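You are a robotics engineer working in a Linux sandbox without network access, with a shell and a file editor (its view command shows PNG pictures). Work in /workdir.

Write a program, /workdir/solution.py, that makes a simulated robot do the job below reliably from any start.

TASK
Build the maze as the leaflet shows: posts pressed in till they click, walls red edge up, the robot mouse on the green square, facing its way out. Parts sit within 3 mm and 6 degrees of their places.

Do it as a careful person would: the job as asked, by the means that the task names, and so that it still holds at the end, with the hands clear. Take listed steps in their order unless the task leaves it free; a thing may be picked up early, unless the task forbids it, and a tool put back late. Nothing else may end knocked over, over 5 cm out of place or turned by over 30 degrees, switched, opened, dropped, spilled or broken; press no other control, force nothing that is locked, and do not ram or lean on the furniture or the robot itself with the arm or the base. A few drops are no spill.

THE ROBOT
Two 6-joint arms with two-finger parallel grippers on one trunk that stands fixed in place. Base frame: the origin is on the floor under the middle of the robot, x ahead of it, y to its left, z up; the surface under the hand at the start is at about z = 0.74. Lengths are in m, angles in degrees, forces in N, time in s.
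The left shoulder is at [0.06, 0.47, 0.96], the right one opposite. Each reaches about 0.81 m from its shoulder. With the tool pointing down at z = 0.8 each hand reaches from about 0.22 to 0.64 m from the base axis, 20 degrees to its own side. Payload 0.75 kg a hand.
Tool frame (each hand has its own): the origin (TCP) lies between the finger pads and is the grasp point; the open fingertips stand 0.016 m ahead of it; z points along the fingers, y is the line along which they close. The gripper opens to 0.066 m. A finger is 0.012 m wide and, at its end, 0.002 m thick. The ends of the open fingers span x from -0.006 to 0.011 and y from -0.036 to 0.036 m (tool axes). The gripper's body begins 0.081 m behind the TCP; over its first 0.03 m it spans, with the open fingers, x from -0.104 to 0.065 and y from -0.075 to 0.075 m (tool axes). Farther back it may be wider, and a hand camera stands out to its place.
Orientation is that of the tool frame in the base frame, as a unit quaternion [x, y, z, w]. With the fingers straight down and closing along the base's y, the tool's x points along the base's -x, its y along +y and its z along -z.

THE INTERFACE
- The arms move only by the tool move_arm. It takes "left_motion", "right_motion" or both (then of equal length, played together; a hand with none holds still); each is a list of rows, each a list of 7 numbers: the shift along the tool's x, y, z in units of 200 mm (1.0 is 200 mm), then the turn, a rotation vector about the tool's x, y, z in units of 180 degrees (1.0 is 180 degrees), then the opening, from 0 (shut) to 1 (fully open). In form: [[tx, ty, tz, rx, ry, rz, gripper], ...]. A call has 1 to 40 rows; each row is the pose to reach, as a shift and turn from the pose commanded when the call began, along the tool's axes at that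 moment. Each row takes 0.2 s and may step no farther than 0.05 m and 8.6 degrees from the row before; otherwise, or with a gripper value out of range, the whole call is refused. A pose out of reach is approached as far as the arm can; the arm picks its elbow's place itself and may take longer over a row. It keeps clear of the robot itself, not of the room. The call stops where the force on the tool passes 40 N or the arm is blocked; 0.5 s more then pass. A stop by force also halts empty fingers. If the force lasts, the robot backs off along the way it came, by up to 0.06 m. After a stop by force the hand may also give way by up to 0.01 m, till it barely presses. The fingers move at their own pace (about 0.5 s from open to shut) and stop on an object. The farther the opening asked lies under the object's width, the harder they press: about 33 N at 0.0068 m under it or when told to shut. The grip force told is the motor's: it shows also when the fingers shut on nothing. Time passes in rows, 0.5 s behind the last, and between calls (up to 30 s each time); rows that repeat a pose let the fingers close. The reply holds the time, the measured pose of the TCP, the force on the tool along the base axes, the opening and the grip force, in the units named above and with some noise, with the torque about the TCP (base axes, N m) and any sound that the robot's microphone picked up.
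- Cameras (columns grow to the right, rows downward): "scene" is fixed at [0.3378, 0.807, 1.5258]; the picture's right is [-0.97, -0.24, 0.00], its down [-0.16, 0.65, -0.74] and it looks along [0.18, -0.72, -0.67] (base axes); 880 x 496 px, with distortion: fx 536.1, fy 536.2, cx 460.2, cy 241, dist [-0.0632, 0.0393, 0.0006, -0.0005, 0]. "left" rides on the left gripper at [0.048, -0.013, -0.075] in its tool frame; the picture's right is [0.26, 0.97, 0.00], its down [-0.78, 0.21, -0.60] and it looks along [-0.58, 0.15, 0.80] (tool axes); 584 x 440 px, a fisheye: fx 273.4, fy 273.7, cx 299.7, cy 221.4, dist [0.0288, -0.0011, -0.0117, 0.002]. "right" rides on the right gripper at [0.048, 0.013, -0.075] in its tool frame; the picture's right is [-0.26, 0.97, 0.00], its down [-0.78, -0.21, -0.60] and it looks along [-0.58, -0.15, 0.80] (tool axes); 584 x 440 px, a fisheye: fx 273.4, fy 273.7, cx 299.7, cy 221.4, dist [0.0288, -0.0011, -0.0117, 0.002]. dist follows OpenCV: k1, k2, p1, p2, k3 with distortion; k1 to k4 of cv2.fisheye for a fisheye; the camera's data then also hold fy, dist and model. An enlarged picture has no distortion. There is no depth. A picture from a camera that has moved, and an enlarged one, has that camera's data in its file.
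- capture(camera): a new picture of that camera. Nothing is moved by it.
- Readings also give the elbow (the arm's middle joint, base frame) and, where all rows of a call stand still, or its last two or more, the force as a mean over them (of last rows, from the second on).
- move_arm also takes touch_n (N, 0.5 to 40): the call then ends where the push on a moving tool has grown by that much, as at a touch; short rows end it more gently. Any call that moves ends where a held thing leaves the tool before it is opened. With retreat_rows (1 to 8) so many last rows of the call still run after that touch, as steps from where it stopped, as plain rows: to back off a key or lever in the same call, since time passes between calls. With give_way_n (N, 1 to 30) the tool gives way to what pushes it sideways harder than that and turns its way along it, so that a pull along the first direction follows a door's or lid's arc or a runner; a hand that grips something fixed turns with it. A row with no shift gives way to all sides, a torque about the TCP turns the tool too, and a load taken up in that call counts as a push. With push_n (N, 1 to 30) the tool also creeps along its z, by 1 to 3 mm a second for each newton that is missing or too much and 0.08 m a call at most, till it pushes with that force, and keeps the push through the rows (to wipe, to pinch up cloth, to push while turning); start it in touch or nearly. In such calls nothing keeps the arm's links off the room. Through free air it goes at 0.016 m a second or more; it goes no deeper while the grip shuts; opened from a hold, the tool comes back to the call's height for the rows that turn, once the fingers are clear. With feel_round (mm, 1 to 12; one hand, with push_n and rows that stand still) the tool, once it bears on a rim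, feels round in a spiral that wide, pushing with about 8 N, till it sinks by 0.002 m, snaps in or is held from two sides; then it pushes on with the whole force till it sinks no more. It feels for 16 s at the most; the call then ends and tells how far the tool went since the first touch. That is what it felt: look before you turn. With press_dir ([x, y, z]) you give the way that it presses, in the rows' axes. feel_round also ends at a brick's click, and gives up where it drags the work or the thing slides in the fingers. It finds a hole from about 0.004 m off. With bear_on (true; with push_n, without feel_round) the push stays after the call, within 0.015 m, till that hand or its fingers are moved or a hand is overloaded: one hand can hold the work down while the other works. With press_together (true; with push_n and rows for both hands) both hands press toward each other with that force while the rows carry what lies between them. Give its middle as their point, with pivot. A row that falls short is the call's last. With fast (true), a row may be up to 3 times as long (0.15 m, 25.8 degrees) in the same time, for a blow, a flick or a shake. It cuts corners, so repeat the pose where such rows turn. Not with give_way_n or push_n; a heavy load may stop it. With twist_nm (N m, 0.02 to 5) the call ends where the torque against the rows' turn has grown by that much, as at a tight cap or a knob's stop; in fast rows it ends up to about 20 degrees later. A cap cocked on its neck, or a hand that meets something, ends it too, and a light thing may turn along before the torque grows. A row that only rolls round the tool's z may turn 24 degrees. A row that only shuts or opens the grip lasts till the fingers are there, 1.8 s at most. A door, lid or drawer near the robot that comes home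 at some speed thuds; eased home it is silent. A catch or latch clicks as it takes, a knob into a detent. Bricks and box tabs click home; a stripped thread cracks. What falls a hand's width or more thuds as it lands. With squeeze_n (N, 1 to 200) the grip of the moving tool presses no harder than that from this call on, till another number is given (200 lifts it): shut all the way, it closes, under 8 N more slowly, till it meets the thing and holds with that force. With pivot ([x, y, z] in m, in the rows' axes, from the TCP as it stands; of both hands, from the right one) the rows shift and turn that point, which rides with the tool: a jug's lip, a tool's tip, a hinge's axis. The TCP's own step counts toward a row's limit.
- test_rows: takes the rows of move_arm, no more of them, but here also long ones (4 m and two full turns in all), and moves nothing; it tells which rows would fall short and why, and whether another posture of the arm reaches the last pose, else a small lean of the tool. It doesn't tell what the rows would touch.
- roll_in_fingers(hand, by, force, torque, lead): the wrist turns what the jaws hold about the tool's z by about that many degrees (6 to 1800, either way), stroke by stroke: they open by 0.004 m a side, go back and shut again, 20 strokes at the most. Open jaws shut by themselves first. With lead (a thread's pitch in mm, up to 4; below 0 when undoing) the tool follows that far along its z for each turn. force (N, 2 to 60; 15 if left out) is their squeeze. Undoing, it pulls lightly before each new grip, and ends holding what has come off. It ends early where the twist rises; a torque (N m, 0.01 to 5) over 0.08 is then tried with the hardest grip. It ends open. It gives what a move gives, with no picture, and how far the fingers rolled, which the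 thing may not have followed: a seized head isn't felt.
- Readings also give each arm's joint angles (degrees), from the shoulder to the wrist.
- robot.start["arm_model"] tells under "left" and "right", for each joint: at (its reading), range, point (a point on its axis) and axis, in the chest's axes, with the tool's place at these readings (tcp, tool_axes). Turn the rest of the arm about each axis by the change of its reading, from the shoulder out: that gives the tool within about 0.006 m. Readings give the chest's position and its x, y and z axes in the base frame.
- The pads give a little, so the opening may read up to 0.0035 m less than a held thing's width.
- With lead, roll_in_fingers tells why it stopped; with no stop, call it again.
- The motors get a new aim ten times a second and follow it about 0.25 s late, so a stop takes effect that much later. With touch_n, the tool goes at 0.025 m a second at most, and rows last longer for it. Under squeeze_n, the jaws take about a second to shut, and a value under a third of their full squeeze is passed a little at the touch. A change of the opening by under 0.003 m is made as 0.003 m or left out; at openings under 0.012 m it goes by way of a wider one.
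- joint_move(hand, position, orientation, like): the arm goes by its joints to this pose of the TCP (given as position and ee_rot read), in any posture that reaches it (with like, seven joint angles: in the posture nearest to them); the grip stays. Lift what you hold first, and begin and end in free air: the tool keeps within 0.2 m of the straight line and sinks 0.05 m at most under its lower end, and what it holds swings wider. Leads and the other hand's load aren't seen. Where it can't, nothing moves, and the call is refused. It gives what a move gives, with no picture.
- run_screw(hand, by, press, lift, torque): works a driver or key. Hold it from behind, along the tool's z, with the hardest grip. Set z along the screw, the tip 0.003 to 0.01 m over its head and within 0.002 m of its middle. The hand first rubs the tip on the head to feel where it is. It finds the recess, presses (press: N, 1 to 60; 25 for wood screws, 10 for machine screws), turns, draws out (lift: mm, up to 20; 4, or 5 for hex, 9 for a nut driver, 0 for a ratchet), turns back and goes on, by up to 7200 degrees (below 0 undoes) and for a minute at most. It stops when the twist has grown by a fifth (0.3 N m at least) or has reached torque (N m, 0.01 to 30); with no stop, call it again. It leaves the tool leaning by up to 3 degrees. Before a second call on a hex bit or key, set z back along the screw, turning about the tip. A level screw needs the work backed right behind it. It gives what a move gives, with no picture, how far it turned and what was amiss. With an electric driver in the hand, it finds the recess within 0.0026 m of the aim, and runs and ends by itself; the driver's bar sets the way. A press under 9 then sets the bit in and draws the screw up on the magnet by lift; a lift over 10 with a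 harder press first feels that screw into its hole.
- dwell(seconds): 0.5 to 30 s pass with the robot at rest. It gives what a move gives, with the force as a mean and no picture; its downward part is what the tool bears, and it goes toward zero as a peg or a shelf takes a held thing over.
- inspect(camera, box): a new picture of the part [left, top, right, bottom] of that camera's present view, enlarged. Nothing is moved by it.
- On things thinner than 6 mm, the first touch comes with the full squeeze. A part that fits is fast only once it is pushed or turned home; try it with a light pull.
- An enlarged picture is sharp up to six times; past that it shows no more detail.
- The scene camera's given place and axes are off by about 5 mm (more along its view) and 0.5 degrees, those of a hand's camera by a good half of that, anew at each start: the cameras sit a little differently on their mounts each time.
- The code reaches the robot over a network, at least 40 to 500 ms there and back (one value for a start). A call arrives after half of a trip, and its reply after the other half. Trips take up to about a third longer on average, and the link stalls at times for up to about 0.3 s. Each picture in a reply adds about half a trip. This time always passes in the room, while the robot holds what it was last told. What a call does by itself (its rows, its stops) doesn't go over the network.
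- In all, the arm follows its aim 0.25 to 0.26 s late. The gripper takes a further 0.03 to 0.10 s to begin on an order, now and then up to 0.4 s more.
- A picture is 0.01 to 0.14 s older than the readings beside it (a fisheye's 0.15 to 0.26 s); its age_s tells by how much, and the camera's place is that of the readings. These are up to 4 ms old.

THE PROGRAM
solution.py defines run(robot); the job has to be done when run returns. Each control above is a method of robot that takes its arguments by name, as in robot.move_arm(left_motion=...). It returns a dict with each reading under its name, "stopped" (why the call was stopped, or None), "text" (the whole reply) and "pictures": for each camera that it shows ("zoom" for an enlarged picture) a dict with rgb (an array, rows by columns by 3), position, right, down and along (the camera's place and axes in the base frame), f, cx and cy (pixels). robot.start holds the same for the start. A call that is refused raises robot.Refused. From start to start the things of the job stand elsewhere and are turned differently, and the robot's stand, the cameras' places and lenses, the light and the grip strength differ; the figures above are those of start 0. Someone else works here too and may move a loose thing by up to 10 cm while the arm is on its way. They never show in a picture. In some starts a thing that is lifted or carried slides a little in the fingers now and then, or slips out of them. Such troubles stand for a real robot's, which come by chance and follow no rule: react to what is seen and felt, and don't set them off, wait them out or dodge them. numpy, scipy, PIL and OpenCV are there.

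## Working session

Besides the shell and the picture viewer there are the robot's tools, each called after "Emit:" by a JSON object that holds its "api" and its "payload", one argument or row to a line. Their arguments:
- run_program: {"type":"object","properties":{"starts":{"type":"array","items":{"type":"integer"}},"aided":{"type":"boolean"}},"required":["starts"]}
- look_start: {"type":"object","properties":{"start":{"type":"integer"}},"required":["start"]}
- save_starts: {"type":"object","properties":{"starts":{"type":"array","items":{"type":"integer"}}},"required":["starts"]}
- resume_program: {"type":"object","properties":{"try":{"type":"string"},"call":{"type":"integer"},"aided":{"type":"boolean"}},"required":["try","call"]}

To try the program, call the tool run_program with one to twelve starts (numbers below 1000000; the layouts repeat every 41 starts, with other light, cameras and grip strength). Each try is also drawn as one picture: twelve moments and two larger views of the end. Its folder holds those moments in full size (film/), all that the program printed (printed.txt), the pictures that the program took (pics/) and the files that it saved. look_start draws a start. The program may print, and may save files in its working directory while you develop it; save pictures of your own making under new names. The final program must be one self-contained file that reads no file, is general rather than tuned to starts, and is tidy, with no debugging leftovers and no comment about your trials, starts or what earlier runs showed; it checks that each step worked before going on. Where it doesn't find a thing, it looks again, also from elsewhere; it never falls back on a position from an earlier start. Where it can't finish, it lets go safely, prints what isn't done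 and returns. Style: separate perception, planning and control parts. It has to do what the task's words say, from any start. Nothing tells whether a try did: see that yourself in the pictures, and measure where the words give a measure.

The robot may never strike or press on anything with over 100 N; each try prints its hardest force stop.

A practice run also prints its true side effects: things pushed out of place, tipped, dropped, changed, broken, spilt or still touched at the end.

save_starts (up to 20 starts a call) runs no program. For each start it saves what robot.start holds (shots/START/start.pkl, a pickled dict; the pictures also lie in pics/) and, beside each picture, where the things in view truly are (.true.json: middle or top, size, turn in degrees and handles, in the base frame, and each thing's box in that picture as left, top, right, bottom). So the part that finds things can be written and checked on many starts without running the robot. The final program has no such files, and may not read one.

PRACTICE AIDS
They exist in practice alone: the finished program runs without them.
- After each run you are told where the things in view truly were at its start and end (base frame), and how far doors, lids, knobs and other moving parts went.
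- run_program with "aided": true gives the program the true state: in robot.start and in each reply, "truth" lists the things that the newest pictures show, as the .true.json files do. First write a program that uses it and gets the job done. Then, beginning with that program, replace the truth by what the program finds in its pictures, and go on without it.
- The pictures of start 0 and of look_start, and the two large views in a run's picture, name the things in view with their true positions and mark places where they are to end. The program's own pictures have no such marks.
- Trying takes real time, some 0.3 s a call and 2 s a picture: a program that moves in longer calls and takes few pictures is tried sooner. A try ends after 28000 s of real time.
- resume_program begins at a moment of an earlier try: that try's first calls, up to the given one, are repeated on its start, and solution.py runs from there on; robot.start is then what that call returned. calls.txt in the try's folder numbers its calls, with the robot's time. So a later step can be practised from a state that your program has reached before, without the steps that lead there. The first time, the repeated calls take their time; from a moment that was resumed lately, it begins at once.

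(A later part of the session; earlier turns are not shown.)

```bash
cd /workdir && cat src/60_job.py dev/hooks.py dev/build.py dev/e10.py
```

```text
# ----------------------------------------------------------------------------
# The job
# ----------------------------------------------------------------------------

CALIBRATION_POSES = [((-.12, .12, .16), -40, 10), ((-.1, .1, .13), -5, 20), ((-.08, .1, .13), -80, 25),
                     ((-.08, .05, .12), -85, 50), ((-.04, .04, .12), -40, 50), ((-.04, .1, .12), 0, 45),
                     ((-.12, .1, .11), -20, -10), ((-.06, .14, .12), -110, 10), ((-.1, .05, .11), -45, 25)]
LOOKOUTS = [(0, 0.3), (0.15, 0.32), (0.15, -0.29), (0, -0.29), (-0.16, -0.27), (-0.16, 0.3), (-0.22, 0), (0, 0)]


class Builder:
    """Carries out the leaflet's steps and checks each of them."""

    def __init__(self, robot):
        self.robot, self.scene = robot, Scene()
        self.hands = left, right = [Hand(robot, name) for name in ("left", "right")]
        left.other, right.other = right, left

    # Getting ready

    def prepare(self):
        first = {hand: (hand.q, View(self.robot.start["pictures"][hand.name])) for hand in self.hands}
        for hand in self.hands:
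            hand.jump(hand.chain.forward(hand.home)[0])
        for hand in self.hands:
            self.calibrate(hand, *first[hand])
            self.park(hand)
        self.scene.fixtures.append(box((-400, 215), (-700, 700), (0, 855)).at(self.hands[0].model.base))
        self.meetings = meeting_poses([(-0.16, 0, 0.1)])

    def calibrate(self, hand, q, view):
        """Find the board, then learn the arm's errors by looking at it from many sides."""
        fits = []
        for board in guess_board(view, 0.74):
            for view.pose in scattered(inv(board) @ view.told, [6 * MM] * 3 + [1 * DEG] * 3, 4):
                fits.append(register([view], RIM_SOLIDS, 0.03, 0.1, (16, 16, 10, 6, 3)))
        fit = max(fits, key=lambda fit: fit.agree)
        trace('first', fit.agree, fit.seen)  # dbg
        base = upright((0, 0, 0), yaw_of(fit.pose @ inv(view.told)))
        base[:3, 3] = fit.pose[:3, 3] - (base @ view.told)[:3, 3]
        hand.model.restart(base)
        hand.model.add(q, fit)
        for position, heading, lean in CALIBRATION_POSES:
            tool = tool_pose(np.array(position) * [1, hand.side, 1], hand.side * heading * DEG, lean * DEG)
            self.go(hand, hand.solve(tool)[0], rest=3)
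            whole = hand.picture()
            fit = register([whole], RIM_SOLIDS, 0.02, 0.1, (16, 10, 6, 3))
            middle = hand.picture(apply(hand.tool, PINCH))
            whole.pose = middle.pose = fit.pose
            fit = register([whole, middle], RIM_SOLIDS, 0.02, 0.1, (4, 3))
            trace('cal', fit.agree, fit.seen, gap6(fit.pose, hand.model.camera(hand.q))[:3] / MM)  # dbg
            if fit.share > 0.5:
                hand.model.add(hand.q, fit)
        m = hand.model; trace('calib', m.offsets / DEG, m.values[6:9] / MM, m.values[9:12] / DEG, log6(inv(m.base))[:3] / MM, log6(inv(m.base))[3:] / DEG)  # dbg

    def survey(self):
        """Look over the table until every part is accounted for."""
        for heading in (None, 1, -1):
            for x, y in LOOKOUTS:
                if not self.scene.missing():
                    return
                hand, point = self.hands[y < 0], np.array([x, y, 0.0])
                q = way_to_see(hand, point, 0.26, self.obstacles(hand), heading)
                if q is not None:
                    self.park(hand.other)
                    self.go(hand, q, rest=3)
                    trace('survey', x, y)  # dbg
                    self.scene.discover(hand.picture(point), point)

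    # Moving about

    def load(self, hand):
        return next((part for part in self.scene.parts if part.hand is hand), None)

    def obstacles(self, hand, without=None):
        other = hand.other
        near = other.shape.solids(other.tool, other.opening) if other.model.sightings else []
        return self.scene.solids(without or self.load(hand)) + near

    def go(self, hand, q, rest=0):
        part = self.load(hand)
        load = apply(part.held, part.kind.points) if part else None
        hand.travel(way_there(hand, q, self.obstacles(hand), load), rest=rest)

    def reach(self, hand, tool, rest=0):
        q = hand.model.inverse(tool[None])[0]
        if not np.isfinite(q).all():
            raise Trouble(f"the {hand.name} hand does not reach so far")
        self.go(hand, np.clip(q, hand.low, hand.high), rest)

    def park(self, hand):
        if np.abs(hand.q - hand.home).max() > 10 * DEG:
            self.go(hand, hand.home)

    # Looking closely

    def locate(self, hand, part):
        """Fit the part's pose anew from where the hand is."""
        kind = part.kind
        view = hand.picture(apply(part.pose, kind.middle), 140 if kind is WALL else 90)
        if part.hand:
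            view.blinds += part.hand.shape.solids(part.hand.tool, part.hand.width)
        spread = np.repeat([3 * MM, 3 * DEG], 3) if part.hand else RESTING
        fit = fit_part(kind, view, scattered(part.pose, 0.4 * spread, 8), spread, self.scene.solids(part), 4 * MM)
        keep('locate', (vdump(view), kind.name, part.pose, fit.pose))  # dbg
        trace('locate', kind.name, fit.agree, fit.seen, fit.pose[:3, 3] / MM, 'moved', gap6(fit.pose, part.pose) / [MM, MM, MM, DEG, DEG, DEG], true_gap(self.robot, kind, fit.pose))  # dbg
        return fit

    def examine(self, hand, part):
        """See how the part sits in the fingers, and where the hand is over the board."""
        view = hand.picture((apply(hand.tool, PINCH) + apply(hand.tool @ part.held, np.zeros(3))) / 2)
        fingers = hand.shape.solids(np.eye(4), hand.width)[:2]
        fit = held_part(part.kind, view, hand.model.mount, fingers, part.held)
        keep('held', (vdump(view), part.kind.name, hand.tool @ part.held, hand.tool @ fit.pose))  # dbg
        slip = gap6(fit.pose, part.held) / [MM, MM, MM, DEG, DEG, DEG]  # dbg
        if convincing(fit):
            part.held = fit.pose
        board = register([view], self.scene.solids(), 1.5 * MM, 0.4 * DEG, (8, 5, 3))
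        shift = gap6(board.pose, view.pose)[:3] / MM  # dbg
        if board.agree > 40 and board.share > 0.5:
            hand.model.add(hand.q, board)
        part.pose = hand.tool @ part.held
        trace('examine', fit.agree, fit.seen, 'slip', slip, 'board', board.agree, board.seen, shift, 'at', part.pose[:3, 3] / MM, true_gap(self.robot, part.kind, part.pose))  # dbg
        return convincing(fit)

    # Handling

    def take(self, hand, part, tool, opening, width):
        """Pick up a part that stands or lies somewhere."""
        self.park(hand.other)
        hand.opening = opening
        grasp = inv(part.pose) @ tool
        top = apply(part.pose, part.kind.points)[:, 2].max()
        height = top + 22 * MM + abs(tool[2, 1]) * opening / 2 - apply(tool, PINCH)[2]
        self.reach(hand, raised(tool, height), rest=3)
        fit = self.locate(hand, part)
        if not convincing(fit):
            part.pose = None
            raise Trouble(f"the {part.kind.name} is no longer there")
        part.pose = fit.pose
        tool = part.pose @ grasp
        if np.linalg.norm(gap6(tool, hand.tool)[3:]) > 2.5 * DEG:
            hand.glide(raised(tool, height))
        target = apply(tool, PINCH)
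        hand.settle(PINCH, target + (height - 10 * MM) * EZ, 2 * MM, 5 * MM)
        hand.settle(PINCH, target + 0.35 * (height - 10 * MM) * EZ, 2 * MM, 4 * MM)
        hand.settle(PINCH, target, 1.2 * MM, 1.5 * MM)
        self.clasp(hand, part, width)
        if part.kind.pegged:
            start = apply(hand.tool, PINCH)
            for rise in (6 * MM, 14 * MM):
                hand.steer(PINCH, start + rise * EZ, free=False)
        hand.glide(raised(hand.tool, 35 * MM), rest=2)
        self.examine(hand, part)

    def clasp(self, hand, part, width, planned=None):
        tool = hand.tool
        hand.grip(0.0)
        trace('clasp', hand.width / MM, width / MM, hand.force, gap6(hand.tool, tool)[:3] / MM)  # dbg
        if hand.width < 0.5 * width:
            raise Trouble(f"the {hand.name} hand missed the {part.kind.name}")
        held = inv(tool) @ part.pose if planned is None else planned
        held[1, 3] -= (apply(held, self.pinched) - PINCH)[1]
        held = pose(PINCH, self.unskew) @ pose(-PINCH) @ held
        part.hand, part.held, part.width = hand, held, width

    def put(self, hand, part, place, stop, opening):
        """Lower the part into its place and let go.  Returns False if it has to be planned anew."""
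        entry = place.pose[2, 3] + place.entry - stop[2, 3]
        axis = stop[:3, 2]
        foot = np.array([0, 0, -PEG if part.kind.pegged else 0.0])

        def at(height):
            return stop @ pose(height * EZ)

        self.park(hand.other)
        before = part.held
        self.reach(hand, at(entry + 18 * MM) @ inv(part.held), rest=3)
        self.examine(hand, part)
        slip = gap6(part.held, before)
        if np.linalg.norm(slip[:3]) > 4 * MM or np.linalg.norm(slip[3:]) > 5 * DEG:
            return False
        for attempt in range(5):
            for _ in range(3):
                twist = gap6(stop, hand.tool @ part.held)[3:]
                trace(' twist', twist / DEG)  # dbg
                if np.linalg.norm(twist) < 1.0 * DEG:
                    break
                hand.turn(apply(part.held, foot), twist)
            hand.settle(apply(part.held, foot), apply(at(entry + 5 * MM), foot), 1 * MM, 2 * MM)
            hand.play([hand.aim], rest=1, free=False)
            self.examine(hand, part)
            point = apply(part.held, foot)
            hand.settle(point, apply(at(entry + 2.5 * MM), foot), 0.45 * MM, 1.5 * MM)
            if self.lower(hand, point, apply(stop, foot), axis, entry):
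                break
            hand.steer(point, apply(at(entry + 8 * MM), foot), free=False)
        else:
            raise Trouble(f"the {part.kind.name} does not go in")
        part.pose = place.pose @ min(part.kind.twins, key=lambda twin: np.linalg.norm(gap6(place.pose @ twin, stop)[3:]))
        self.release(hand, part, opening)
        hand.glide(raised(hand.tool, HOVER), rest=3)
        return True

    def lower(self, hand, point, end, axis, entry):
        """Go down along the axis in small steps.  Returns whether the part got in."""
        height = entry - 2 * MM
        while True:
            hand.steer(point, end + max(height, -0.5 * MM) * axis, free=False)
            miss = apply(hand.tool, point) - end
            trace('   lower', height / MM, miss / MM, hand.force)  # dbg
            reached = miss @ axis
            if reached < 1 * MM or height < -3 * MM or reached - height > 6 * MM:
                return reached < max(entry - 4 * MM, 1.5 * MM)
            height -= 2.5 * MM if reached > entry - 7 * MM else 6 * MM

    def release(self, hand, part, opening):
        tool = hand.tool
        hand.grip(opening)
        trace('release', gap6(hand.tool, tool)[:3] / MM)  # dbg
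        part.hand = None

    def press(self, part):
        """Press a post home with the shut fingertips."""
        top = apply(part.pose, (HEIGHT + 1.5 * MM) * EZ)
        hand, tool = way_to_press(self.hands, top, self.scene.solids(part))
        self.park(hand.other)
        hand.opening = 0.0
        self.reach(hand, raised(tool, 22 * MM))
        hand.settle(FINGERTIP, top + 4 * MM * EZ, 0.8 * MM, 2 * MM)
        for depth in (1 * MM, 3 * MM):
            hand.steer(FINGERTIP, top - depth * EZ, free=False)
        q, hand.clicked = hand.q, False
        trace(' touch', (apply(hand.tool, FINGERTIP) - top) / MM, hand.force)  # dbg
        for force in range(6, 37, 5):
            hand.push(FINGERTIP, -force * EZ, q)
            trace(' push', force, (apply(hand.tool, FINGERTIP) - top) / MM, hand.force, hand.clicked)  # dbg
            if hand.clicked or hand.force[2] > 32:
                break
        hand.push(FINGERTIP, -1 * EZ, q)
        hand.glide(raised(hand.tool, 30 * MM))
        return hand.clicked

    def hand_over(self, giver, part, T, grasp, width):
        taker = giver.other
        self.park(taker)
        self.reach(giver, T @ inv(part.held), rest=3)
        self.examine(giver, part)
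        taker.opening = width + 2 * GAP
        self.reach(taker, part.pose @ grasp @ pose(-HOVER * EZ), rest=3)
        fit = self.locate(taker, part)
        if not convincing(fit):
            raise Trouble(f"the {taker.name} hand does not see the {part.kind.name}")
        part.pose = fit.pose
        tool = part.pose @ grasp
        axis = tool[:3, 2]
        for back, across in ((25 * MM, 2 * MM), (12 * MM, 1.5 * MM), (0, 1.2 * MM)):
            taker.settle(PINCH, apply(tool, PINCH) - back * axis, across, across + 0.1 * back, axis=axis)
        opening = part.width + 2 * GAP
        self.clasp(taker, part, width)
        giver.grip(opening)
        giver.glide(giver.tool @ pose(-HOVER * EZ))
        self.park(giver)
        self.examine(taker, part)

    # The leaflet's steps

    def relays(self, kind, goal):
        if kind is POST:
            taken = [part.pose[:3, 3] for part in self.scene.parts if part.built] + [goal.pose[:3, 3]]
            return [hole(grid(*point)) for point in POST_HOLES
                    if np.linalg.norm(taken - grid(*point), axis=1).min() > 20 * MM]
        if kind is BEACON:
            return []
        return [Place(upright((-0.21, 0, TABLE), yaw * DEG)) for yaw in range(0, 360 // len(kind.twins), 15)]

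    def install(self, kind, goal):
        """Bring a part of the kind to the goal."""
        part = None
        for _ in range(14):
            if self.scene.missing():
                self.survey()
            spares = [part] if part else [p for p in self.scene.parts if p.kind is kind and not p.built]
            route = Route(self.hands, kind, goal, self.relays(kind, goal), self.meetings, self.scene.solids(part))
            if not part or not part.hand:
                pairs = [(hand, spare) for spare in spares for hand in self.hands]
                choices = [(hand, ways_to_take(hand, kind, spare.pose, self.scene.solids(spare), not kind.pegged))
                           for hand, spare in pairs]
                n, k = route.pick(choices)
                (hand, part), options = pairs[n], choices[n][1]
                part.pose = options.parts[k]
                self.pinched = apply(kind.grasps[k], PINCH)
                self.unskew = inv(inv(options.tools[k]) @ part.pose @ kind.grasps[k])[:3, :3]
                trace('== TAKE', kind.name, part.pose[:3, 3] / MM, describe(hand, options.tools[k]), self.pinched / MM, 'skew', np.linalg.norm(rotvec(self.unskew)) / DEG, 'cost', options.costs[k])  # dbg
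                self.take(hand, part, options.tools[k], options.openings[k], kind.widths[k])
                checkpoint(self, 'taken')  # dbg
                route.solids = self.scene.solids(part)
            hand, grasp = part.hand, inv(part.held)
            cost, place, stop, opening = route.put(hand, grasp, part.width)
            if not np.isfinite(cost):
                cost, T, new, width = route.handover(hand, grasp, part.width, 1)
                if T is None:
                    raise Trouble("no way")
                self.pinched, self.unskew = apply(new, PINCH), np.eye(3)
                trace('== HANDOVER', cost, describe(hand, T @ grasp), describe(hand.other, T @ new))  # dbg
                self.hand_over(hand, part, T, new, width)
                continue
            trace('== PUT', kind.name, 'goal' if place is goal else 'relay', stop[:3, 3] / MM, describe(hand, stop @ grasp), 'cost', cost)  # dbg
            hand.clicked = False
            if self.put(hand, part, place, stop, opening):
                fit = self.locate(hand, part)
                if place is goal:
                    if kind is POST and not hand.clicked:
                        self.press(part)
                    part.built = True
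                    return
        raise Trouble(f"the {kind.name} could not be put in place")

    def build(self):
        steps = ([(POST, hole(grid(*point))) for point in POST_HOLES]
                 + [(WALL, slots(wall_place(*ends))) for ends in WALL_LINES]
                 + [(BEACON, hole(grid(*GOLD_CELL))), (MOUSE, Place(pose(grid(*GREEN_CELL))))])
        for kind, goal in steps[sum(part.built for part in self.scene.parts):]:
            self.install(kind, goal)
            checkpoint(self, 'built')  # dbg
        for hand in self.hands:
            self.park(hand)


def run(robot):
    builder = Builder(robot)
    builder.prepare()
    checkpoint(builder, 'prepared')  # dbg
    builder.survey()
    checkpoint(builder, 'surveyed')  # dbg
    builder.build()
import pickle, os, time
np.set_printoptions(suppress=True,precision=2,linewidth=200)
_S={'f':None,'n':0,'pic':0,'t':None,'clock':0}
def trace(*a):
    if _S['t'] is None: return
    print(f"[{_S['n']} p{_S['pic']}]",*[f'{x:.2f}' if isinstance(x,float) else x for x in a],file=_S['t'],flush=True)
def keep(name,obj):
    if _S['f']: pickle.dump(('keep',name,obj),_S['f']);_S['f'].flush()
def vdump(v):
    return dict(pic=v.pic,pose=v.pose,blinds=[b.corners for b in v.blinds])
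_vi=View.__init__
def _vi2(s,p): _vi(s,p);s.pic=p.get('n')
View.__init__=_vi2
class Log:
    def __init__(s,robot):
        s.r=robot;s.start=robot.start;s.Refused=robot.Refused;_S['f']=open('log.pkl','wb');_S['t']=open('trace.txt','w');s.put('start',{},robot.start)
    def put(s,name,kw,r):
        d=dict(r)
        for k,v in d.get('pictures',{}).items():
            if name!='start': _S['pic']+=1
            v['n']=_S['pic']
        if 'pictures' in d: d['pictures']={k:{a:b for a,b in v.items() if a!='rgb'} for k,v in d['pictures'].items()}
        pickle.dump((name,kw,d),_S['f']);_S['f'].flush()
        if 'truth' in r: s.truth=r['truth']
        if name!='start':
            ex=[l for l in r.get('text','').split('\n') if not l.startswith(('clock','left_','right_','chest','left joints','right joints')) and 'times; it has' not in l and l.strip()]
            if name in('capture',): ex=[]
            if ex or r.get('stopped'): trace('TEXT',name,r.get('stopped'),ex)
    def __getattr__(s,name):
        def f(**kw):
            r=getattr(s.r,name)(**kw);_S['n']+=1;s.put(name,kw,r);return r
        return f
def loadlog(d):
    out=[]
    with open(d+'/log.pkl','rb') as f:
        while True:
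            try: out.append(pickle.load(f))
            except EOFError: return out
def picfiles(d):
    import glob
    return [None]+[f for f in sorted(glob.glob(d+'/pics/*.png'),key=lambda f:int(f.split('/')[-1].split('_')[0])) if not f.split('/')[-1].startswith('000_')]
def loadview(d,n,T=None,blinds=()):
    import json
    f=picfiles(d)[n];p=json.load(open(f[:-4]+'.json'));p['rgb']=cv2.imread(f)[:,:,::-1].copy();p['n']=n;v=View(p)
    if T is not None: v.pose=T
    v.blinds=[Solid(b) for b in blinds]
    return v
def stash(name,hands,extra=None):
    out={}
    for h in hands:
        d={k:v for k,v in h.__dict__.items() if k not in('robot','reply','chain','model','friction','lens')}
        m=dict(h.model.__dict__);m.pop('chain');m['sightings']=[(q,f.__dict__) for q,f in m['sightings']]
        out[h.name]=(d,h.chain.__dict__,m,h.friction.__dict__,h.lens.__dict__)
    pickle.dump((out,extra),open(f'/workdir/dev/state_{name}.pkl','wb'));print('stash',name,'at call',_S['n'])
def unstash(name,robot):
    out,extra=pickle.load(open(f'/workdir/dev/state_{name}.pkl','rb'));hs=[]
    def mk(c,d): o=c.__new__(c);o.__dict__.update(d);return o
    for n in('left','right'):
        d,c,m,f,l=out[n];h=mk(Hand,d);h.robot=robot;h.chain=mk(Chain,c);h.friction=mk(Friction,f);h.lens=mk(Lens,l)
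        h.model=mk(Calibration,m);h.model.chain=h.chain;h.model.sightings=[(q,mk(Fit,f)) for q,f in m['sightings']];hs.append(h)
    return hs[0],hs[1],extra

def describe(h,T):
    q=h.model.inverse(T[None])[0]/DEG;z=T[:3,2]
    return f"{h.name[0]} lean {np.degrees(np.arctan2(-T[2,0],-T[2,2])):.0f} hd {np.degrees(np.arctan2(z[1],z[0])):.0f} roll {np.degrees(np.arcsin(T[2,1])):.0f} J2 {q[1]:.0f} J4 {q[3]:.0f} J5 {q[4]:.0f}"
_NAMES={'post':'maze post','wall':'maze wall','beacon':'goal beacon','mouse':'robot mouse'}
def true_gap(robot,kind,T):
    c=[t for t in getattr(robot,'__dict__',{}).get('truth',[]) if t['name']==_NAMES[kind.name]]
    if not c: return ''
    m=apply(T,kind.middle)+[0.56,0,0.752];t=min(c,key=lambda t:np.linalg.norm(t['centre']-m))
    return f"TRUE d {np.round((t['centre']-m)/MM,1)} dyaw {wrap(t['yaw']*DEG+(kind.name=='mouse')*90*DEG-yaw_of(T),2*np.pi/len(kind.twins))/DEG:.1f} tilt {t['tilt']}/{tilt_of(T)/DEG:.1f}"
import io,copyreg
class _P(pickle.Pickler):
    def persistent_id(s,o):
        if isinstance(o,Log): return ('robot',)
        if isinstance(o,Kind): return ('kind',o.name)
        if isinstance(o,type) and globals().get(o.__name__) is o and o.__module__==Log.__module__: return ('class',o.__name__)
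def checkpoint(b,tag):
    for h in b.hands: h.reply=None
    n=_S['n']+_S.get('base',0)
    with open(f'state_{n}.pkl','wb') as f: _P(f).dump((n,b))
    trace('CHECKPOINT',tag,n)
def restore(robot,path):
    class U(pickle.Unpickler):
        def persistent_load(s,p):
            if p[0]=='robot': return robot
            if p[0]=='kind': return next(k for k in KINDS if k.name==p[1])
            return globals()[p[1]]
    n,b=U(open(path,'rb')).load();_S['base']=n
    for h in b.hands: h.shape=Shape(h.side)
    return b
import sys,glob,re
# build.py final | dev | testfile
src=''.join(open(f).read() for f in sorted(glob.glob('/workdir/src/[0-9]*.py')))
mode=sys.argv[1]
open('/workdir/dev/maze.py','w').write(src+'\n'+open('/workdir/dev/hooks.py').read())
if mode=='final':
    src=''.join(l for l in src.splitlines(True) if not l.rstrip().endswith('# dbg'))
else:
    src+='\n'+open('/workdir/dev/hooks.py').read()
    if mode!='dev': src+='\n'+open(mode).read()
    src+='\n_run=run\ndef run(robot):\n    _run(Log(robot))\n'
open('/workdir/solution.py','w').write(src)
def run(robot):
    b=restore(robot,'/workdir/runs/036_start0/state_58.pkl')
    b.survey();checkpoint(b,'surveyed')
    for p in POST_HOLES[:2]:
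        b.install(POST,hole(grid(*p)));checkpoint(b,'built')
```

```bash
cd /workdir && cat src/40_plan.py
```

```text
# ----------------------------------------------------------------------------
# Planning
# ----------------------------------------------------------------------------

RELAY_COST, HANDOVER_COST = 5.0, 9.0
GAP = 7 * MM
HOVER = 40 * MM


class Shape:
    """The room that a hand takes up, in its tool frame."""

    def __init__(self, side):
        tip, root = box((-2.5, 9), (0, 2.5), (16, 17)), box((-33, 36), (6.5, 28), (-58, -57))
        finger = np.where(np.arange(8)[:, None] % 2, tip.corners, root.corners)
        blocks = [(finger * [1, s, 1], s, (7, 2, 15)) for s in (1, -1)]
        blocks += [(solid.corners, 0, counts) for solid, counts in (
            (box((-22, 22), (-75, 75), (-104, -72)), (3, 9, 2)),
            (box((22, 65), (-13 * side - 13, -13 * side + 13), (-94, -69)), (5, 3, 3)),
            (box((-104, -22), (-25, 25), (-150, -90)), (5, 3, 4)),
            (box((-35, 35), (-40, 40), (-230, -104)), (3, 3, 5)))]
        skins = [skin(corners, counts) for corners, _, counts in blocks]
        self.blocks = [(Solid(corners), s) for corners, s, _ in blocks]
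        self.points = np.vstack(skins)
        self.sides = np.concatenate([np.full(len(points), block[1]) for points, block in zip(skins, blocks)])
        self.margins = np.clip(0.05 * (PINCH[2] - self.points[:, 2]), 0, 6 * MM)

    def solids(self, tool, opening):
        return [solid.at(tool @ pose(side * opening / 2 * EY)) for solid, side in self.blocks]

    def clearance(self, tools, openings, solids, limit=16 * MM):
        """For each pose of the tool, how far the hand keeps from the solids."""
        spread = np.multiply.outer(np.broadcast_to(openings, len(tools)) / 2, self.sides)
        points = self.points @ tools[:, :3, :3].transpose(0, 2, 1) + tools[:, None, :3, 3]
        points += spread[..., None] * tools[:, None, :3, 1]
        gaps = distances(points.reshape(-1, 3), solids, limit).reshape(len(tools), len(self.points))
        return (gaps - self.margins).min(1)


class Place:
    """Where a part may be put.

    The part meets its seat when it is still entry above T.  Each stop is a
    pose in which it may be let go, with the cost of doing so.
    """

    def __init__(self, T, entry=0.0, stops=None):
        self.pose, self.entry = T, entry
        self.stops = stops or [(T, 0.0)]


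def hole(point):
    return Place(pose(point), PEG, [(pose(point + 1.5 * MM * EZ), 0.0), (pose(point + 4 * MM * EZ), 1.5)])


def slots(T):
    """A wall slides home by itself, so it may be let go early, even a little tilted."""
    stops = [(raised(T, height * MM), height / 30) for height in (0, 10, 20, 28)]
    mouth = pose(37 * MM * EZ)
    stops += [(T @ mouth @ pose((0, 0, 0), rot(tilt * DEG * EX)) @ pose(-6 * MM * EZ), 1.5 + (tilt / 6) ** 2)
              for size in (4, 7, 10, 12) for tilt in (size, -size)]
    return Place(T, HEIGHT, stops)


class Options:
    """The cheapest way found so far to use each of a number of grasps."""

    def __init__(self, count):
        self.costs = np.full(count, np.inf)
        self.tools, self.parts = np.zeros((count, 4, 4)), np.zeros((count, 4, 4))
        self.openings = np.zeros(count)

    def consider(self, hand, solids, T, tools, openings, costs):
        """Weigh these poses of the tool, for a part at T."""
        index = np.flatnonzero(costs < self.costs)
        costs = costs[index] + effort(hand, tools[index], pose(HOVER * EZ) @ tools[index])
        index, costs = index[costs < self.costs[index]], costs[costs < self.costs[index]]
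        costs = costs + crowding(hand.shape.clearance(tools[index], openings[index], solids))
        index, costs = index[costs < self.costs[index]], costs[costs < self.costs[index]]
        self.costs[index], self.parts[index] = costs, T
        self.tools[index], self.openings[index] = tools[index], openings[index]


def strain(hand, q):
    """How bad a posture is: near the end of a joint's range, or with a straight wrist."""
    lift, elbow, roll, bend, spin = np.degrees(q[..., 1:]).T
    fine = ((q > hand.low) & (q < hand.high)).all(-1) & (lift < 68.3) & (bend > 18) & (elbow < 150)
    cost = ((np.maximum(lift - 50, 0) / 10) ** 2 + (np.maximum(40 - bend, 0) / 12) ** 2
            + (np.maximum(bend - 105, 0) / 10) ** 2 + (roll / 140) ** 4 + (spin / 150) ** 4)
    return np.where(fine, cost, np.inf)


def effort(hand, tools, approaches):
    """The strain of going from each approach to its pose of the tool."""
    if not len(tools):
        return np.zeros(0)
    q, before = hand.model.inverse(tools), hand.model.inverse(approaches)
    smooth = (np.abs(q - before) < 35 * DEG).all(1)
    return np.where(smooth, np.maximum(strain(hand, q), strain(hand, before)), np.inf)


def crowding(gaps):
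    return np.where(gaps > 1.5 * MM, (np.maximum(6 * MM - gaps, 0) / (2.5 * MM)) ** 2, np.inf)


def sight(tools):
    """A hand's camera sees a thing and its seat best when the hand leans forward a little."""
    lean = np.degrees(np.arctan2(-tools[:, 2, 0], -tools[:, 2, 2]))
    return (np.maximum(15 - lean, 0) / 25) ** 2 + (np.maximum(lean - 35, 0) / 25) ** 2


def ways_to_take(hand, kind, T, solids, free):
    """How the hand can pick up a part at T.

    A part that stands free turns into the grip, so the hand may come askew.
    """
    options = Options(len(kind.grasps))
    solids = solids + placed(T, kind.solids)
    skews = [(0, 0)] + [(axis, sign * size) for size in (10, 20, 30, 38) for sign in (1, -1) for axis in (0, 1)] * free
    for (axis, angle), twin in itertools.product(skews, kind.twins):
        tools = T @ twin @ kind.grasps
        pinches = tools[:, :3, 3] + tools[:, :3, :3] @ PINCH
        about = unit(np.cross(tools[:, :3, 1], EZ)) if axis else np.tile(EZ, (len(tools), 1))
        tools[:, :3, :3] = Rotation.from_rotvec(about * angle * DEG).as_matrix() @ tools[:, :3, :3]
        tools[:, :3, 3] = pinches - tools[:, :3, :3] @ PINCH
        openings = kind.widths + 2 * GAP + 36 * MM * abs(np.sin(angle * DEG))
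        costs = np.where(tools[:, 2, 2] < -0.3, kind.risks + 0.5 * sight(tools) + (angle / 11) ** 2, np.inf)
        options.consider(hand, solids, T @ twin, tools, openings, costs)
    return options


def ways_to_put(hand, kind, place, solids, grasps, widths):
    """How the hand can put the part down, for each of the grasps."""
    options = Options(len(grasps))
    for (stop, cost), twin in itertools.product(place.stops, kind.twins):
        tools = stop @ twin @ grasps
        costs = np.where(tools[:, 2, 2] < -0.3, cost + sight(tools), np.inf)
        options.consider(hand, solids, stop @ twin, tools, widths + 10 * MM, costs)
    return options


class Route:
    """The ways to get a part of some kind to its goal.

    No hand reaches both sides of the table, and few grasps suit both ends of
    a way, so the part may be set down at a relay or handed over in the air.
    """

    def __init__(self, hands, kind, goal, relays, meetings, solids):
        self.hands, self.kind, self.solids, self.meetings = hands, kind, solids, meetings
        self.places = [goal] + relays
        puts = {hand: np.array([ways_to_put(hand, kind, place, solids, kind.grasps, kind.widths).costs
                                for place in self.places]) for hand in hands}
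        takes = {hand: np.array([ways_to_take(hand, kind, place.pose, solids, False).costs for place in relays])
                 for hand in hands if relays}
        self.onward = np.r_[0, [np.inf] * len(relays)]
        for _ in range(3):
            self.values = {hand: (puts[hand] + self.onward[:, None]).min(0) for hand in hands}
            if relays:
                self.onward[1:] = RELAY_COST + np.min([takes[hand] + self.values[hand] for hand in hands], axis=(0, 2))

    def pick(self, choices):
        """The best of the choices, each a hand and its options, and the grasp's number."""
        ranks = [(options.costs + self.values[hand], n) for n, (hand, options) in enumerate(choices)]
        costs, n = min(ranks, key=lambda rank: rank[0].min())
        if np.isfinite(costs.min()):
            return n, costs.argmin()
        trials = sorted((cost, n, k) for n, (_, options) in enumerate(choices)
                        for k, cost in enumerate(options.costs) if np.isfinite(cost))
        for depth, count in ((1, 60), (2, 12)):
            ranks = [(cost + self.handover(choices[n][0], self.kind.grasps[k], self.kind.widths[k], depth)[0], n, k)
                     for cost, n, k in trials[::max(1, len(trials) // count)]]
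            if ranks and np.isfinite(min(ranks)[0]):
                return min(ranks)[1:]
        raise Trouble(f"no hand can take the {self.kind.name} to its place")

    def put(self, hand, grasp, width):
        """The best place for a part that is held: cost, place, the part's pose and the opening."""
        ways = [ways_to_put(hand, self.kind, place, self.solids, grasp[None], np.array([width])) for place in self.places]
        costs = np.array([way.costs[0] for way in ways]) + self.onward
        n = costs.argmin()
        return costs[n], self.places[n], ways[n].parts[0], ways[n].openings[0]

    def handover(self, giver, grasp, width, depth):
        """The best handover: cost, the part's pose, the taker's grasp and its width."""
        kind, taker = self.kind, giver.other
        grasps = (kind.twins[:, None] @ kind.grasps).reshape(-1, 4, 4)
        widths = np.tile(kind.widths, len(kind.twins))
        costs = np.tile(kind.risks + (self.values[taker] if depth == 1 else 0), len(kind.twins))
        facing = grasps[:, :3, 2] @ grasp[:3, 2]
        index = np.flatnonzero(np.isfinite(costs) & (facing < 0.45))
        held = giver.shape.solids(grasp, width + 2 * GAP)
        costs = costs[index] + crowding(taker.shape.clearance(grasps[index], widths[index] + 2 * GAP, held) - 2 * MM)
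        costs += crowding(taker.shape.clearance(grasps[index], widths[index] + 2 * GAP, kind.solids) + 2 * MM)
        back = pose(-HOVER * EZ)
        poses = self.meetings @ pose(-kind.middle)
        giving = effort(giver, poses @ grasp, poses @ grasp @ back)
        poses, giving = poses[np.isfinite(giving)], giving[np.isfinite(giving)]
        best = (np.inf, None, None, None)
        order = costs.argsort()[:np.isfinite(costs).sum()]
        for n in order[:12] if depth == 1 else order[::max(1, len(order) // 25)]:
            new, cost = grasps[index[n]], costs[n] + HANDOVER_COST
            if cost >= best[0]:
                break
            if depth > 1:
                cost += self.handover(taker, new, widths[index[n]], depth - 1)[0]
            totals = cost + giving + effort(taker, poses @ new, poses @ new @ back)
            near = totals.argsort()[:min(30, (totals < best[0]).sum())]
            for hand, tools in ((giver, poses[near] @ grasp), (taker, poses[near] @ new)):
                totals[near] += crowding(hand.shape.clearance(tools, FULL_OPENING, self.solids, 40 * MM) - 25 * MM)
            if len(near) and totals[near].min() < best[0]:
                best = (totals[near].min(), poses[near[totals[near].argmin()]], new, widths[index[n]])
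        return best


def meeting_poses(points):
    turns = Rotation.random(700, random_state=1).as_matrix()
    return np.array([pose(point, turn) for point in points for turn in turns])


def way_to_press(hands, point, solids):
    """The hand, and its pose with the shut fingertips on the point."""
    tools = np.array([tool_pose((0, 0, 0), heading * DEG, lean * DEG)
                      for heading in range(-90, 91, 15) for lean in range(10, 61, 5)])
    tools[:, :3, 3] = point - tools[:, :3, :3] @ FINGERTIP
    costs = np.array([effort(hand, tools, pose(HOVER * EZ) @ tools) + sight(tools)
                      + crowding(hand.shape.clearance(pose(5 * MM * EZ) @ tools, 0.0, solids)) for hand in hands])
    n, k = np.unravel_index(costs.argmin(), costs.shape)
    if not np.isfinite(costs[n, k]):
        raise Trouble("no hand can press there")
    return hands[n], tools[k]


def way_to_see(hand, point, distance, solids, heading=None):
    """A posture in which the hand's camera looks down on the point, past the fingers."""
    headings = np.arange(-180, 180, 15) * DEG
    tools = np.array([tool_pose((0, 0, 0), angle, lean * DEG) for angle in headings for lean in range(-10, 51, 10)])
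    rays = tools[:, :3, :3] @ rot(-12 * DEG * EY)[:, 2]
    tools[:, :3, 3] = point - distance * rays - tools[:, :3, :3] @ hand.model.mount[:3, 3]
    q = hand.model.inverse(tools)
    costs = strain(hand, q) + 8 * (1 + rays[:, 2]) + 0.3 * np.abs(q - hand.q).sum(1)
    if heading is not None:
        costs += 6 * (1 - unit(rays[:, :2]) @ [np.cos(heading), np.sin(heading)]) + 10 * np.maximum(-0.9 - rays[:, 2], 0)
    costs = np.nan_to_num(costs, nan=np.inf, posinf=np.inf) + crowding(hand.shape.clearance(tools, FULL_OPENING, solids, 30 * MM) - 15 * MM)
    return q[costs.argmin()] if np.isfinite(costs.min()) else None


def way_there(hand, goal, solids, load):
    """Joint positions that lead to the goal with the hand and its load clear of everything."""
    def lifted(q, height):
        above = hand.model.inverse(raised(hand.model.tool(q), height)[None])[0]
        return np.r_[above[:3], q[3:]] if np.isfinite(above).all() else q - [0, height / 0.6, 0, 0, 0, 0]

    best = (-np.inf, None)
    for via, height in itertools.product(([], [hand.home]), np.array([0, 30, 60, 100, 160]) * MM):
        corners = [hand.q, lifted(hand.q, height)] + via + [lifted(goal, height), goal]
        pace = np.array([1.5, 1.5, 2, 4, 4, 6]) * DEG
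        path = np.vstack([np.linspace(a, b, 2 + int(np.abs((b - a) / pace).max())) for a, b in zip(corners, corners[1:])])
        tools = np.array([hand.model.tool(q) for q in path])
        gaps = hand.shape.clearance(tools, hand.opening, solids, 30 * MM)
        if load is not None:
            points = load @ tools[:, :3, :3].transpose(0, 2, 1) + tools[:, None, :3, 3]
            gaps = np.minimum(gaps, distances(points.reshape(-1, 3), solids, 30 * MM).reshape(len(path), -1).min(1))
        covered = np.r_[0, np.cumsum(np.linalg.norm(np.diff(tools[:, :3, 3], axis=0), axis=1))]
        needed = np.minimum(gaps[0] + 0.2 * covered, gaps[-1] + 0.2 * (covered[-1] - covered)) - 2 * MM
        spare = (gaps - np.minimum(needed, 20 * MM)).min()
        if spare > best[0]:
            best = (spare, corners[1:] if height or via else [goal])
        if spare >= 0:
            break
    if best[0] < -8 * MM:
        raise Trouble(f"the {hand.name} hand has no free way")
    return best[1]
```

```bash
cd /workdir && cat src/20_vision.py src/25_finders.py
```

```text
# ----------------------------------------------------------------------------
# Perception
# ----------------------------------------------------------------------------

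class Lens:
    """Projection of a camera: pinhole, with radial distortion, or fisheye."""

    def __init__(self, picture):
        self.focal = np.array([picture["f"], picture.get("fy", picture["f"])])
        self.centre = np.array([picture["cx"], picture["cy"]])
        self.model = picture.get("model")
        self.dist = picture.get("dist")

    def project(self, points):
        k = self.dist
        if self.model == "fisheye":
            r = np.hypot(points[:, 0], points[:, 1]) + 1e-12
            t = np.arctan2(r, points[:, 2])
            bent = t * np.polyval([k[3], k[2], k[1], k[0], 1], np.minimum(t * t, 2.0))
            return self.centre + self.focal * points[:, :2] * (bent / r)[:, None]
        xy = points[:, :2] / np.maximum(points[:, 2:], 1e-4)
        if self.model:
            xy = xy * np.polyval([k[4], k[1], k[0], 1], np.minimum((xy ** 2).sum(1), 1.5))[:, None]
        return self.centre + self.focal * xy


class View:
    """A picture together with the pose of the camera that took it."""

    def __init__(self, picture):
        self.lens = Lens(picture)
        self.image = picture["rgb"].astype(np.float32)
        axes = orthonormal([picture["right"], picture["down"], picture["along"]])
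        self.told = pose(picture["position"], axes)
        self.pose = self.told
        self.blinds = []

    def pixels(self, points):
        """Where the points lie in the picture, and whether they are in it."""
        local = apply(inv(self.pose), points)
        uv = self.lens.project(local)
        size = np.array(self.image.shape[1::-1])
        inside = (local[:, 2] > 0.01) & (uv > 3).all(1) & (uv < size - 4).all(1)
        if self.lens.model == "fisheye":
            inside &= np.linalg.norm(uv - self.lens.centre, axis=1) < 1.03 * self.lens.focal[0]
        return uv, inside

    def sample(self, uv):
        """Colours at a two-dimensional array of pixel positions."""
        uv = np.clip(uv, -10, 5000).astype(np.float32)
        return cv2.remap(self.image, uv[..., 0], uv[..., 1], cv2.INTER_LINEAR, borderMode=cv2.BORDER_REPLICATE)

    def plan(self, centre, half, step):
        """The picture laid on a level plane: colours, points and validity."""
        xs, ys = (np.arange(-h, h, step) for h in half)
        points = np.stack(np.meshgrid(xs, ys, [0.0], indexing="ij"), -1)[:, :, 0] + centre
        uv, inside = self.pixels(points.reshape(-1, 3))
        inside = inside.reshape(points.shape[:2])
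        return self.sample(uv.reshape(*inside.shape, 2)) * inside[..., None], points, inside


def colour_mask(rgb, colour):
    r, g, b = np.moveaxis(rgb, -1, 0)
    if colour == RED:
        return (r - g > 40) & (g < 0.62 * r) & (g - b < 0.45 * (r - g))
    if colour == GREEN:
        return (g - r > 20) & (r < 0.75 * g) & (g > b)
    if colour == BLUE:
        return (b - r > 35) & (r < 0.65 * b) & (b > g)
    return (g - b > 55) & (b < 0.6 * g) & (r > 0.9 * g) & (g > 0.62 * r)


def hidden(points, eye, solids):
    """Which points lie behind one of the solids, seen from the eye."""
    result = np.zeros(len(points), bool)
    length = np.linalg.norm(eye - points, axis=1)
    for solid in solids:
        near = solid.heights(points) + 0.05 * MM
        rate = solid.heights(eye) + 0.05 * MM - near
        crossing = -near / np.where(np.abs(rate) < 1e-12, 1e-12, rate)
        enter = np.where(rate < 0, crossing, 0).max(1)
        leave = np.where(rate >= 0, crossing, 1).min(1)
        result |= (leave - np.maximum(enter, 0)) * length > 0.2 * MM
    return result


def find_edges(view, edges, solids, reach):
    """Search across each visible edge sample for the step of its colour.

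    Returns the samples' indices, the places and normals of the steps found,
    and how many samples were in sight.
    """
    uv, usable = view.pixels(edges[:, :3])
    index = np.flatnonzero(usable)
    index = index[~hidden(edges[index, :3], view.pose[:3, 3], list(solids) + view.blinds)]
    if not len(index):
        return index, np.zeros((0, 2)), np.zeros((0, 2)), 0
    e, uv = edges[index], uv[index]
    along = unit(view.pixels(e[:, :3] + 1e-4 * e[:, 3:6])[0] - uv)
    inward = view.pixels(e[:, :3] + 1e-4 * e[:, 6:9])[0] - uv
    normal = along[:, ::-1] * [-1, 1]
    normal[(normal * inward).sum(1) < 0] *= -1
    steps = np.arange(-reach - 3, reach + 4)
    across = uv[:, None] + steps[:, None] * normal[:, None]
    profile = sum(view.sample(across + s * along[:, None]) for s in (-1.2, 0, 1.2)) / 3
    slope = 0.7 * (profile[:, 3:-1] - profile[:, 1:-3]) + 0.3 * (profile[:, 4:] - profile[:, :-4])
    slope = np.where(e[:, 9:].any(1)[:, None], np.einsum("nkc,nc->nk", slope, e[:, 9:]), np.linalg.norm(slope, axis=2))
    before, here, after = slope[:, :-2], slope[:, 1:-1], slope[:, 2:]
    steps = steps[3:-3]
    score = here * ((here >= before) & (here > after)) * (1 - 0.5 * (steps / reach) ** 2)
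    n, j = np.arange(len(e)), score.argmax(1)
    a, b, c = before[n, j], here[n, j], after[n, j]
    found = (score[n, j] > 0) & (b > 14)
    offset = steps[j] + 0.5 * (a - c) / np.minimum(a - 2 * b + c, -1e-6)
    return index[found], (uv + offset[:, None] * normal)[found], normal[found], len(e)


def edge_equations(view, points, places, normals, pivot):
    """Pixel misfits, and their change as the points shift and turn about pivot."""
    uv = view.pixels(points)[0]
    slope = np.stack([((view.pixels(points + 1e-5 * d)[0] - uv) * normals).sum(1) for d in np.eye(3)], 1) / 1e-5
    return ((uv - places) * normals).sum(1), np.hstack([slope, np.cross(points - pivot, slope)])


class Fit:
    """A pose from edges, with the number of samples that agree and were in sight."""

    def __init__(self, T, agree, seen, information):
        self.pose, self.agree, self.seen, self.information = T, agree, seen, information
        self.share = agree / max(seen, 1)


def fit_edges(views, start, model, spread, reaches):
    """Fit the pose of a thing to its edges in the views.

    model(T, eye) gives the thing's edges in its own frame and the solids that
    may hide them; spread is the doubt about start, as shift and turn.
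    """
    T, prior = start, np.diag(1 / np.asarray(spread, float) ** 2)
    for reach in reaches:
        matches, seen = [], 0
        for view in views:
            edges, solids = model(T, view.pose[:3, 3])
            index, places, normals, count = find_edges(view, moved(T, edges), solids, reach)
            matches.append((view, edges[index, :3], places, normals))
            seen += count
        for step in range(5):
            parts = [edge_equations(view, apply(T, points), places, normals, T[:3, 3])
                     for view, points, places, normals in matches]
            misfit, J = (np.concatenate(column) for column in zip(*parts))
            scale = max(0.9, 0.5 * reach * 0.8 ** step)
            weight = 1 / (scale ** 2 * (1 + (misfit / scale) ** 2) ** 2)
            information = J.T @ (J * weight[:, None])
            T = nudged(T, -np.linalg.solve(information + prior, J.T @ (weight * misfit) + prior @ gap6(T, start)))
    return Fit(T, int((np.abs(misfit) < 1.3).sum()), seen, information)


def register(views, solids, shift, turn, reaches):
    """Fit the pose of the camera that took the views to the board's edges."""
    camera = views[0].pose
    edges = moved(inv(camera), BOARD_EDGES)

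    def model(T, eye):
        return edges, placed(T @ inv(camera), solids)

    fit = fit_edges(views, camera, model, [shift] * 3 + [turn] * 3, reaches)
    fit.pose = camera @ inv(fit.pose) @ camera
    return fit


def guess_board(view, table_height):
    """Rough poses of the board in the view's frame, from its colours, best first."""
    step = 5 * MM
    centre = view.pose[:3, 3] * [1, 1, 0] + (table_height - TABLE) * EZ
    layers = []
    for colour, z, weight in ((RED, HEIGHT, 2.0), (GREEN, 0, 1.0), (GOLD, 0, 1.0)):
        rgb, points, _ = view.plan(centre + z * EZ, (0.8, 0.8), step)
        mask = cv2.GaussianBlur(colour_mask(rgb, colour).astype(np.float32), (0, 0), 2.0)
        layers.append((mask, BOARD_EDGES[(BOARD_EDGES[:, 9:] == colour).all(1), :3], weight))
    guesses, half = [], 50
    for yaw in np.arange(-180, 180, 5) * DEG:
        score = 0
        for mask, outline, weight in layers:
            template = np.zeros((2 * half + 1,) * 2, np.float32)
            cells = np.round(apply(upright((0, 0, 0), yaw), outline)[:, :2] / step).astype(int) + half
            np.add.at(template, tuple(cells.T), weight / len(cells))
            score = score + cv2.matchTemplate(mask, template, cv2.TM_CCORR)
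        i, j = np.unravel_index(score.argmax(), score.shape)
        guesses.append((score[i, j], upright(points[i + half, j + half], yaw)))
    return [T for _, T in sorted(guesses, key=lambda guess: -guess[0])[:3]]


def fit_part(kind, view, starts, spread, solids, reach):
    """The best fit of a part from several starting poses, searching reach metres around."""
    def model(T, eye):
        return kind.edges(apply(inv(T), eye)), placed(T, kind.solids) + solids

    eye, middle = view.pose[:3, 3], apply(starts[0], kind.middle)
    between = np.linspace(eye, middle, 30)
    solids = [solid for solid in solids if solid.heights(between).max(1).min() < 60 * MM]
    scale = view.lens.focal[0] / np.linalg.norm(eye - middle)
    reaches = [int(np.clip(share * reach * scale, 3, 24)) for share in (1, 0.5, 0.25, 0.1)]
    best = None
    for start in starts:
        fit = fit_edges([view], start, model, spread, reaches)
        if best is None or fit.agree > best.agree:
            best = fit
        if best.share > 0.85:
            break
    return best


def scattered(T, spread, count):
    """The pose and others around it."""
    offsets = np.random.default_rng(0).normal(size=(count - 1, 6)) * spread
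    return [T] + [nudged(T, offset) for offset in offsets]


def convincing(fit):
    return fit.agree >= 20 and fit.share > 0.5


def standing_parts(kind, view, centre, solids):
    """Fits of the upright parts of a kind around the centre, from patches of their colour."""
    level, step = (0.0 if kind.pegged else TABLE), 1.5 * MM
    rgb, points, _ = view.plan(np.r_[centre[:2], level + kind.mark[2]], (0.25, 0.25), step)
    mask = cv2.morphologyEx(colour_mask(rgb, kind.colour).astype(np.uint8), cv2.MORPH_CLOSE, np.ones((3, 3)))
    count, labels = cv2.connectedComponents(mask)
    fits = []
    for label in range(1, count):
        patch = points[labels == label]
        if len(patch) < 25:
            continue
        variances, axes = np.linalg.eigh(np.cov(patch[:, :2].T))
        width, length = np.sqrt(12 * variances)
        if not (0.5 * kind.patch[0] < length < 1.7 * kind.patch[0] and 0.5 * kind.patch[1] < width < 1.9 * kind.patch[1]):
            continue
        yaws = {WALL: [np.arctan2(axes[1, 1], axes[0, 1])], MOUSE: np.arange(0, 360, 15) * DEG,
                POST: np.array([0, 22, 45, 67]) * DEG, BEACON: [0.0]}[kind]
        starts = [T for yaw in yaws for T in scattered(upright(patch.mean(0), yaw) @ pose(-kind.mark),
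                                                       RESTING * [1, 1, 0, 0, 0, 0], 24 // len(yaws))]
        if distances(apply(starts[0], kind.middle)[None], solids, 10 * MM)[0] < 5 * MM:
            continue
        fit = fit_part(kind, view, starts, RESTING, solids, 6 * MM)
        fit = fit_part(kind, view, scattered(fit.pose, 0.3 * RESTING, 4), RESTING, solids, 3 * MM)
        trace('  spot', kind.name, fit.pose[:3, 3] / MM, yaw_of(fit.pose) / DEG, fit.agree, fit.seen)  # dbg
        if convincing(fit):
            fits.append(fit)
    return fits


RESTING = np.array([5 * MM, 5 * MM, 1.5 * MM, 0.4 * DEG, 0.4 * DEG, 6 * DEG])
HELD = np.array([4 * MM, 1 * MM, 4 * MM, 2 * DEG, 10 * DEG, 2 * DEG])


def held_part(kind, view, mount, fingers, expected):
    """The pose of a part in the tool frame: it may have slid or swung between the pads."""
    camera, blinds = view.pose, view.blinds
    view.pose, view.blinds = mount, fingers
    fit = fit_part(kind, view, scattered(expected, 0.25 * HELD, 6), HELD, [], 3 * MM)
    for size in (1, 2.5):
        if fit.share < 0.7:
            swings = np.random.default_rng(1).normal(size=(int(24 * size), 3)) * [3 * MM, 3 * MM, 12 * DEG] * size
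            starts = [pose(PINCH + [x, 0, z], rot(angle * EY)) @ pose(-PINCH) @ expected for x, z, angle in swings]
            other = fit_part(kind, view, starts, HELD, [], 5 * MM)
            fit = max(fit, other, key=lambda f: f.agree * f.share)
    view.pose, view.blinds = camera, blinds
    return fit


class Part:
    """One part of the kit, as last seen."""

    def __init__(self, kind):
        self.kind = kind
        self.pose = None
        self.hand, self.held, self.width = None, None, 0.0
        self.built = False

    def solids(self):
        if self.hand:
            return placed(self.hand.tool @ self.held, self.kind.solids)
        return [] if self.pose is None else placed(self.pose, self.kind.solids)


class Scene:
    """What is known of the table."""

    def __init__(self):
        self.parts = [Part(kind) for kind in KINDS for _ in range(kind.count)]
        leaflet = [(x + 0.45 * z, y, z) for x in (0.18, 0.3) for y in (-0.19, 0.19) for z in (TABLE, 0.26)]
        self.fixtures = RIM_SOLIDS + [box((-900, 900), (-900, 900), (-100, -12)),
                                      box((-150, 150), (-205, 205), (-12, 0)), Solid(leaflet)]

    def solids(self, without=None):
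        return self.fixtures + [solid for part in self.parts if part is not without for solid in part.solids()]

    def missing(self):
        return [part for part in self.parts if part.pose is None and not part.hand]

    def discover(self, view, centre):
        """Take in the missing parts that stand in the view."""
        for kind in KINDS:
            missing = [part for part in self.missing() if part.kind is kind]
            fits = standing_parts(kind, view, centre, self.solids()) if missing else []
            for part, fit in zip(missing, sorted(fits, key=lambda fit: -fit.agree)):
                part.pose = upright(np.r_[fit.pose[:2, 3], 0.0 if kind.pegged else TABLE], yaw_of(fit.pose))
                if kind.pegged:
                    self.fixtures.append(box((-28, 28), (-28, 28), (-12, 0)).at(part.pose))
```

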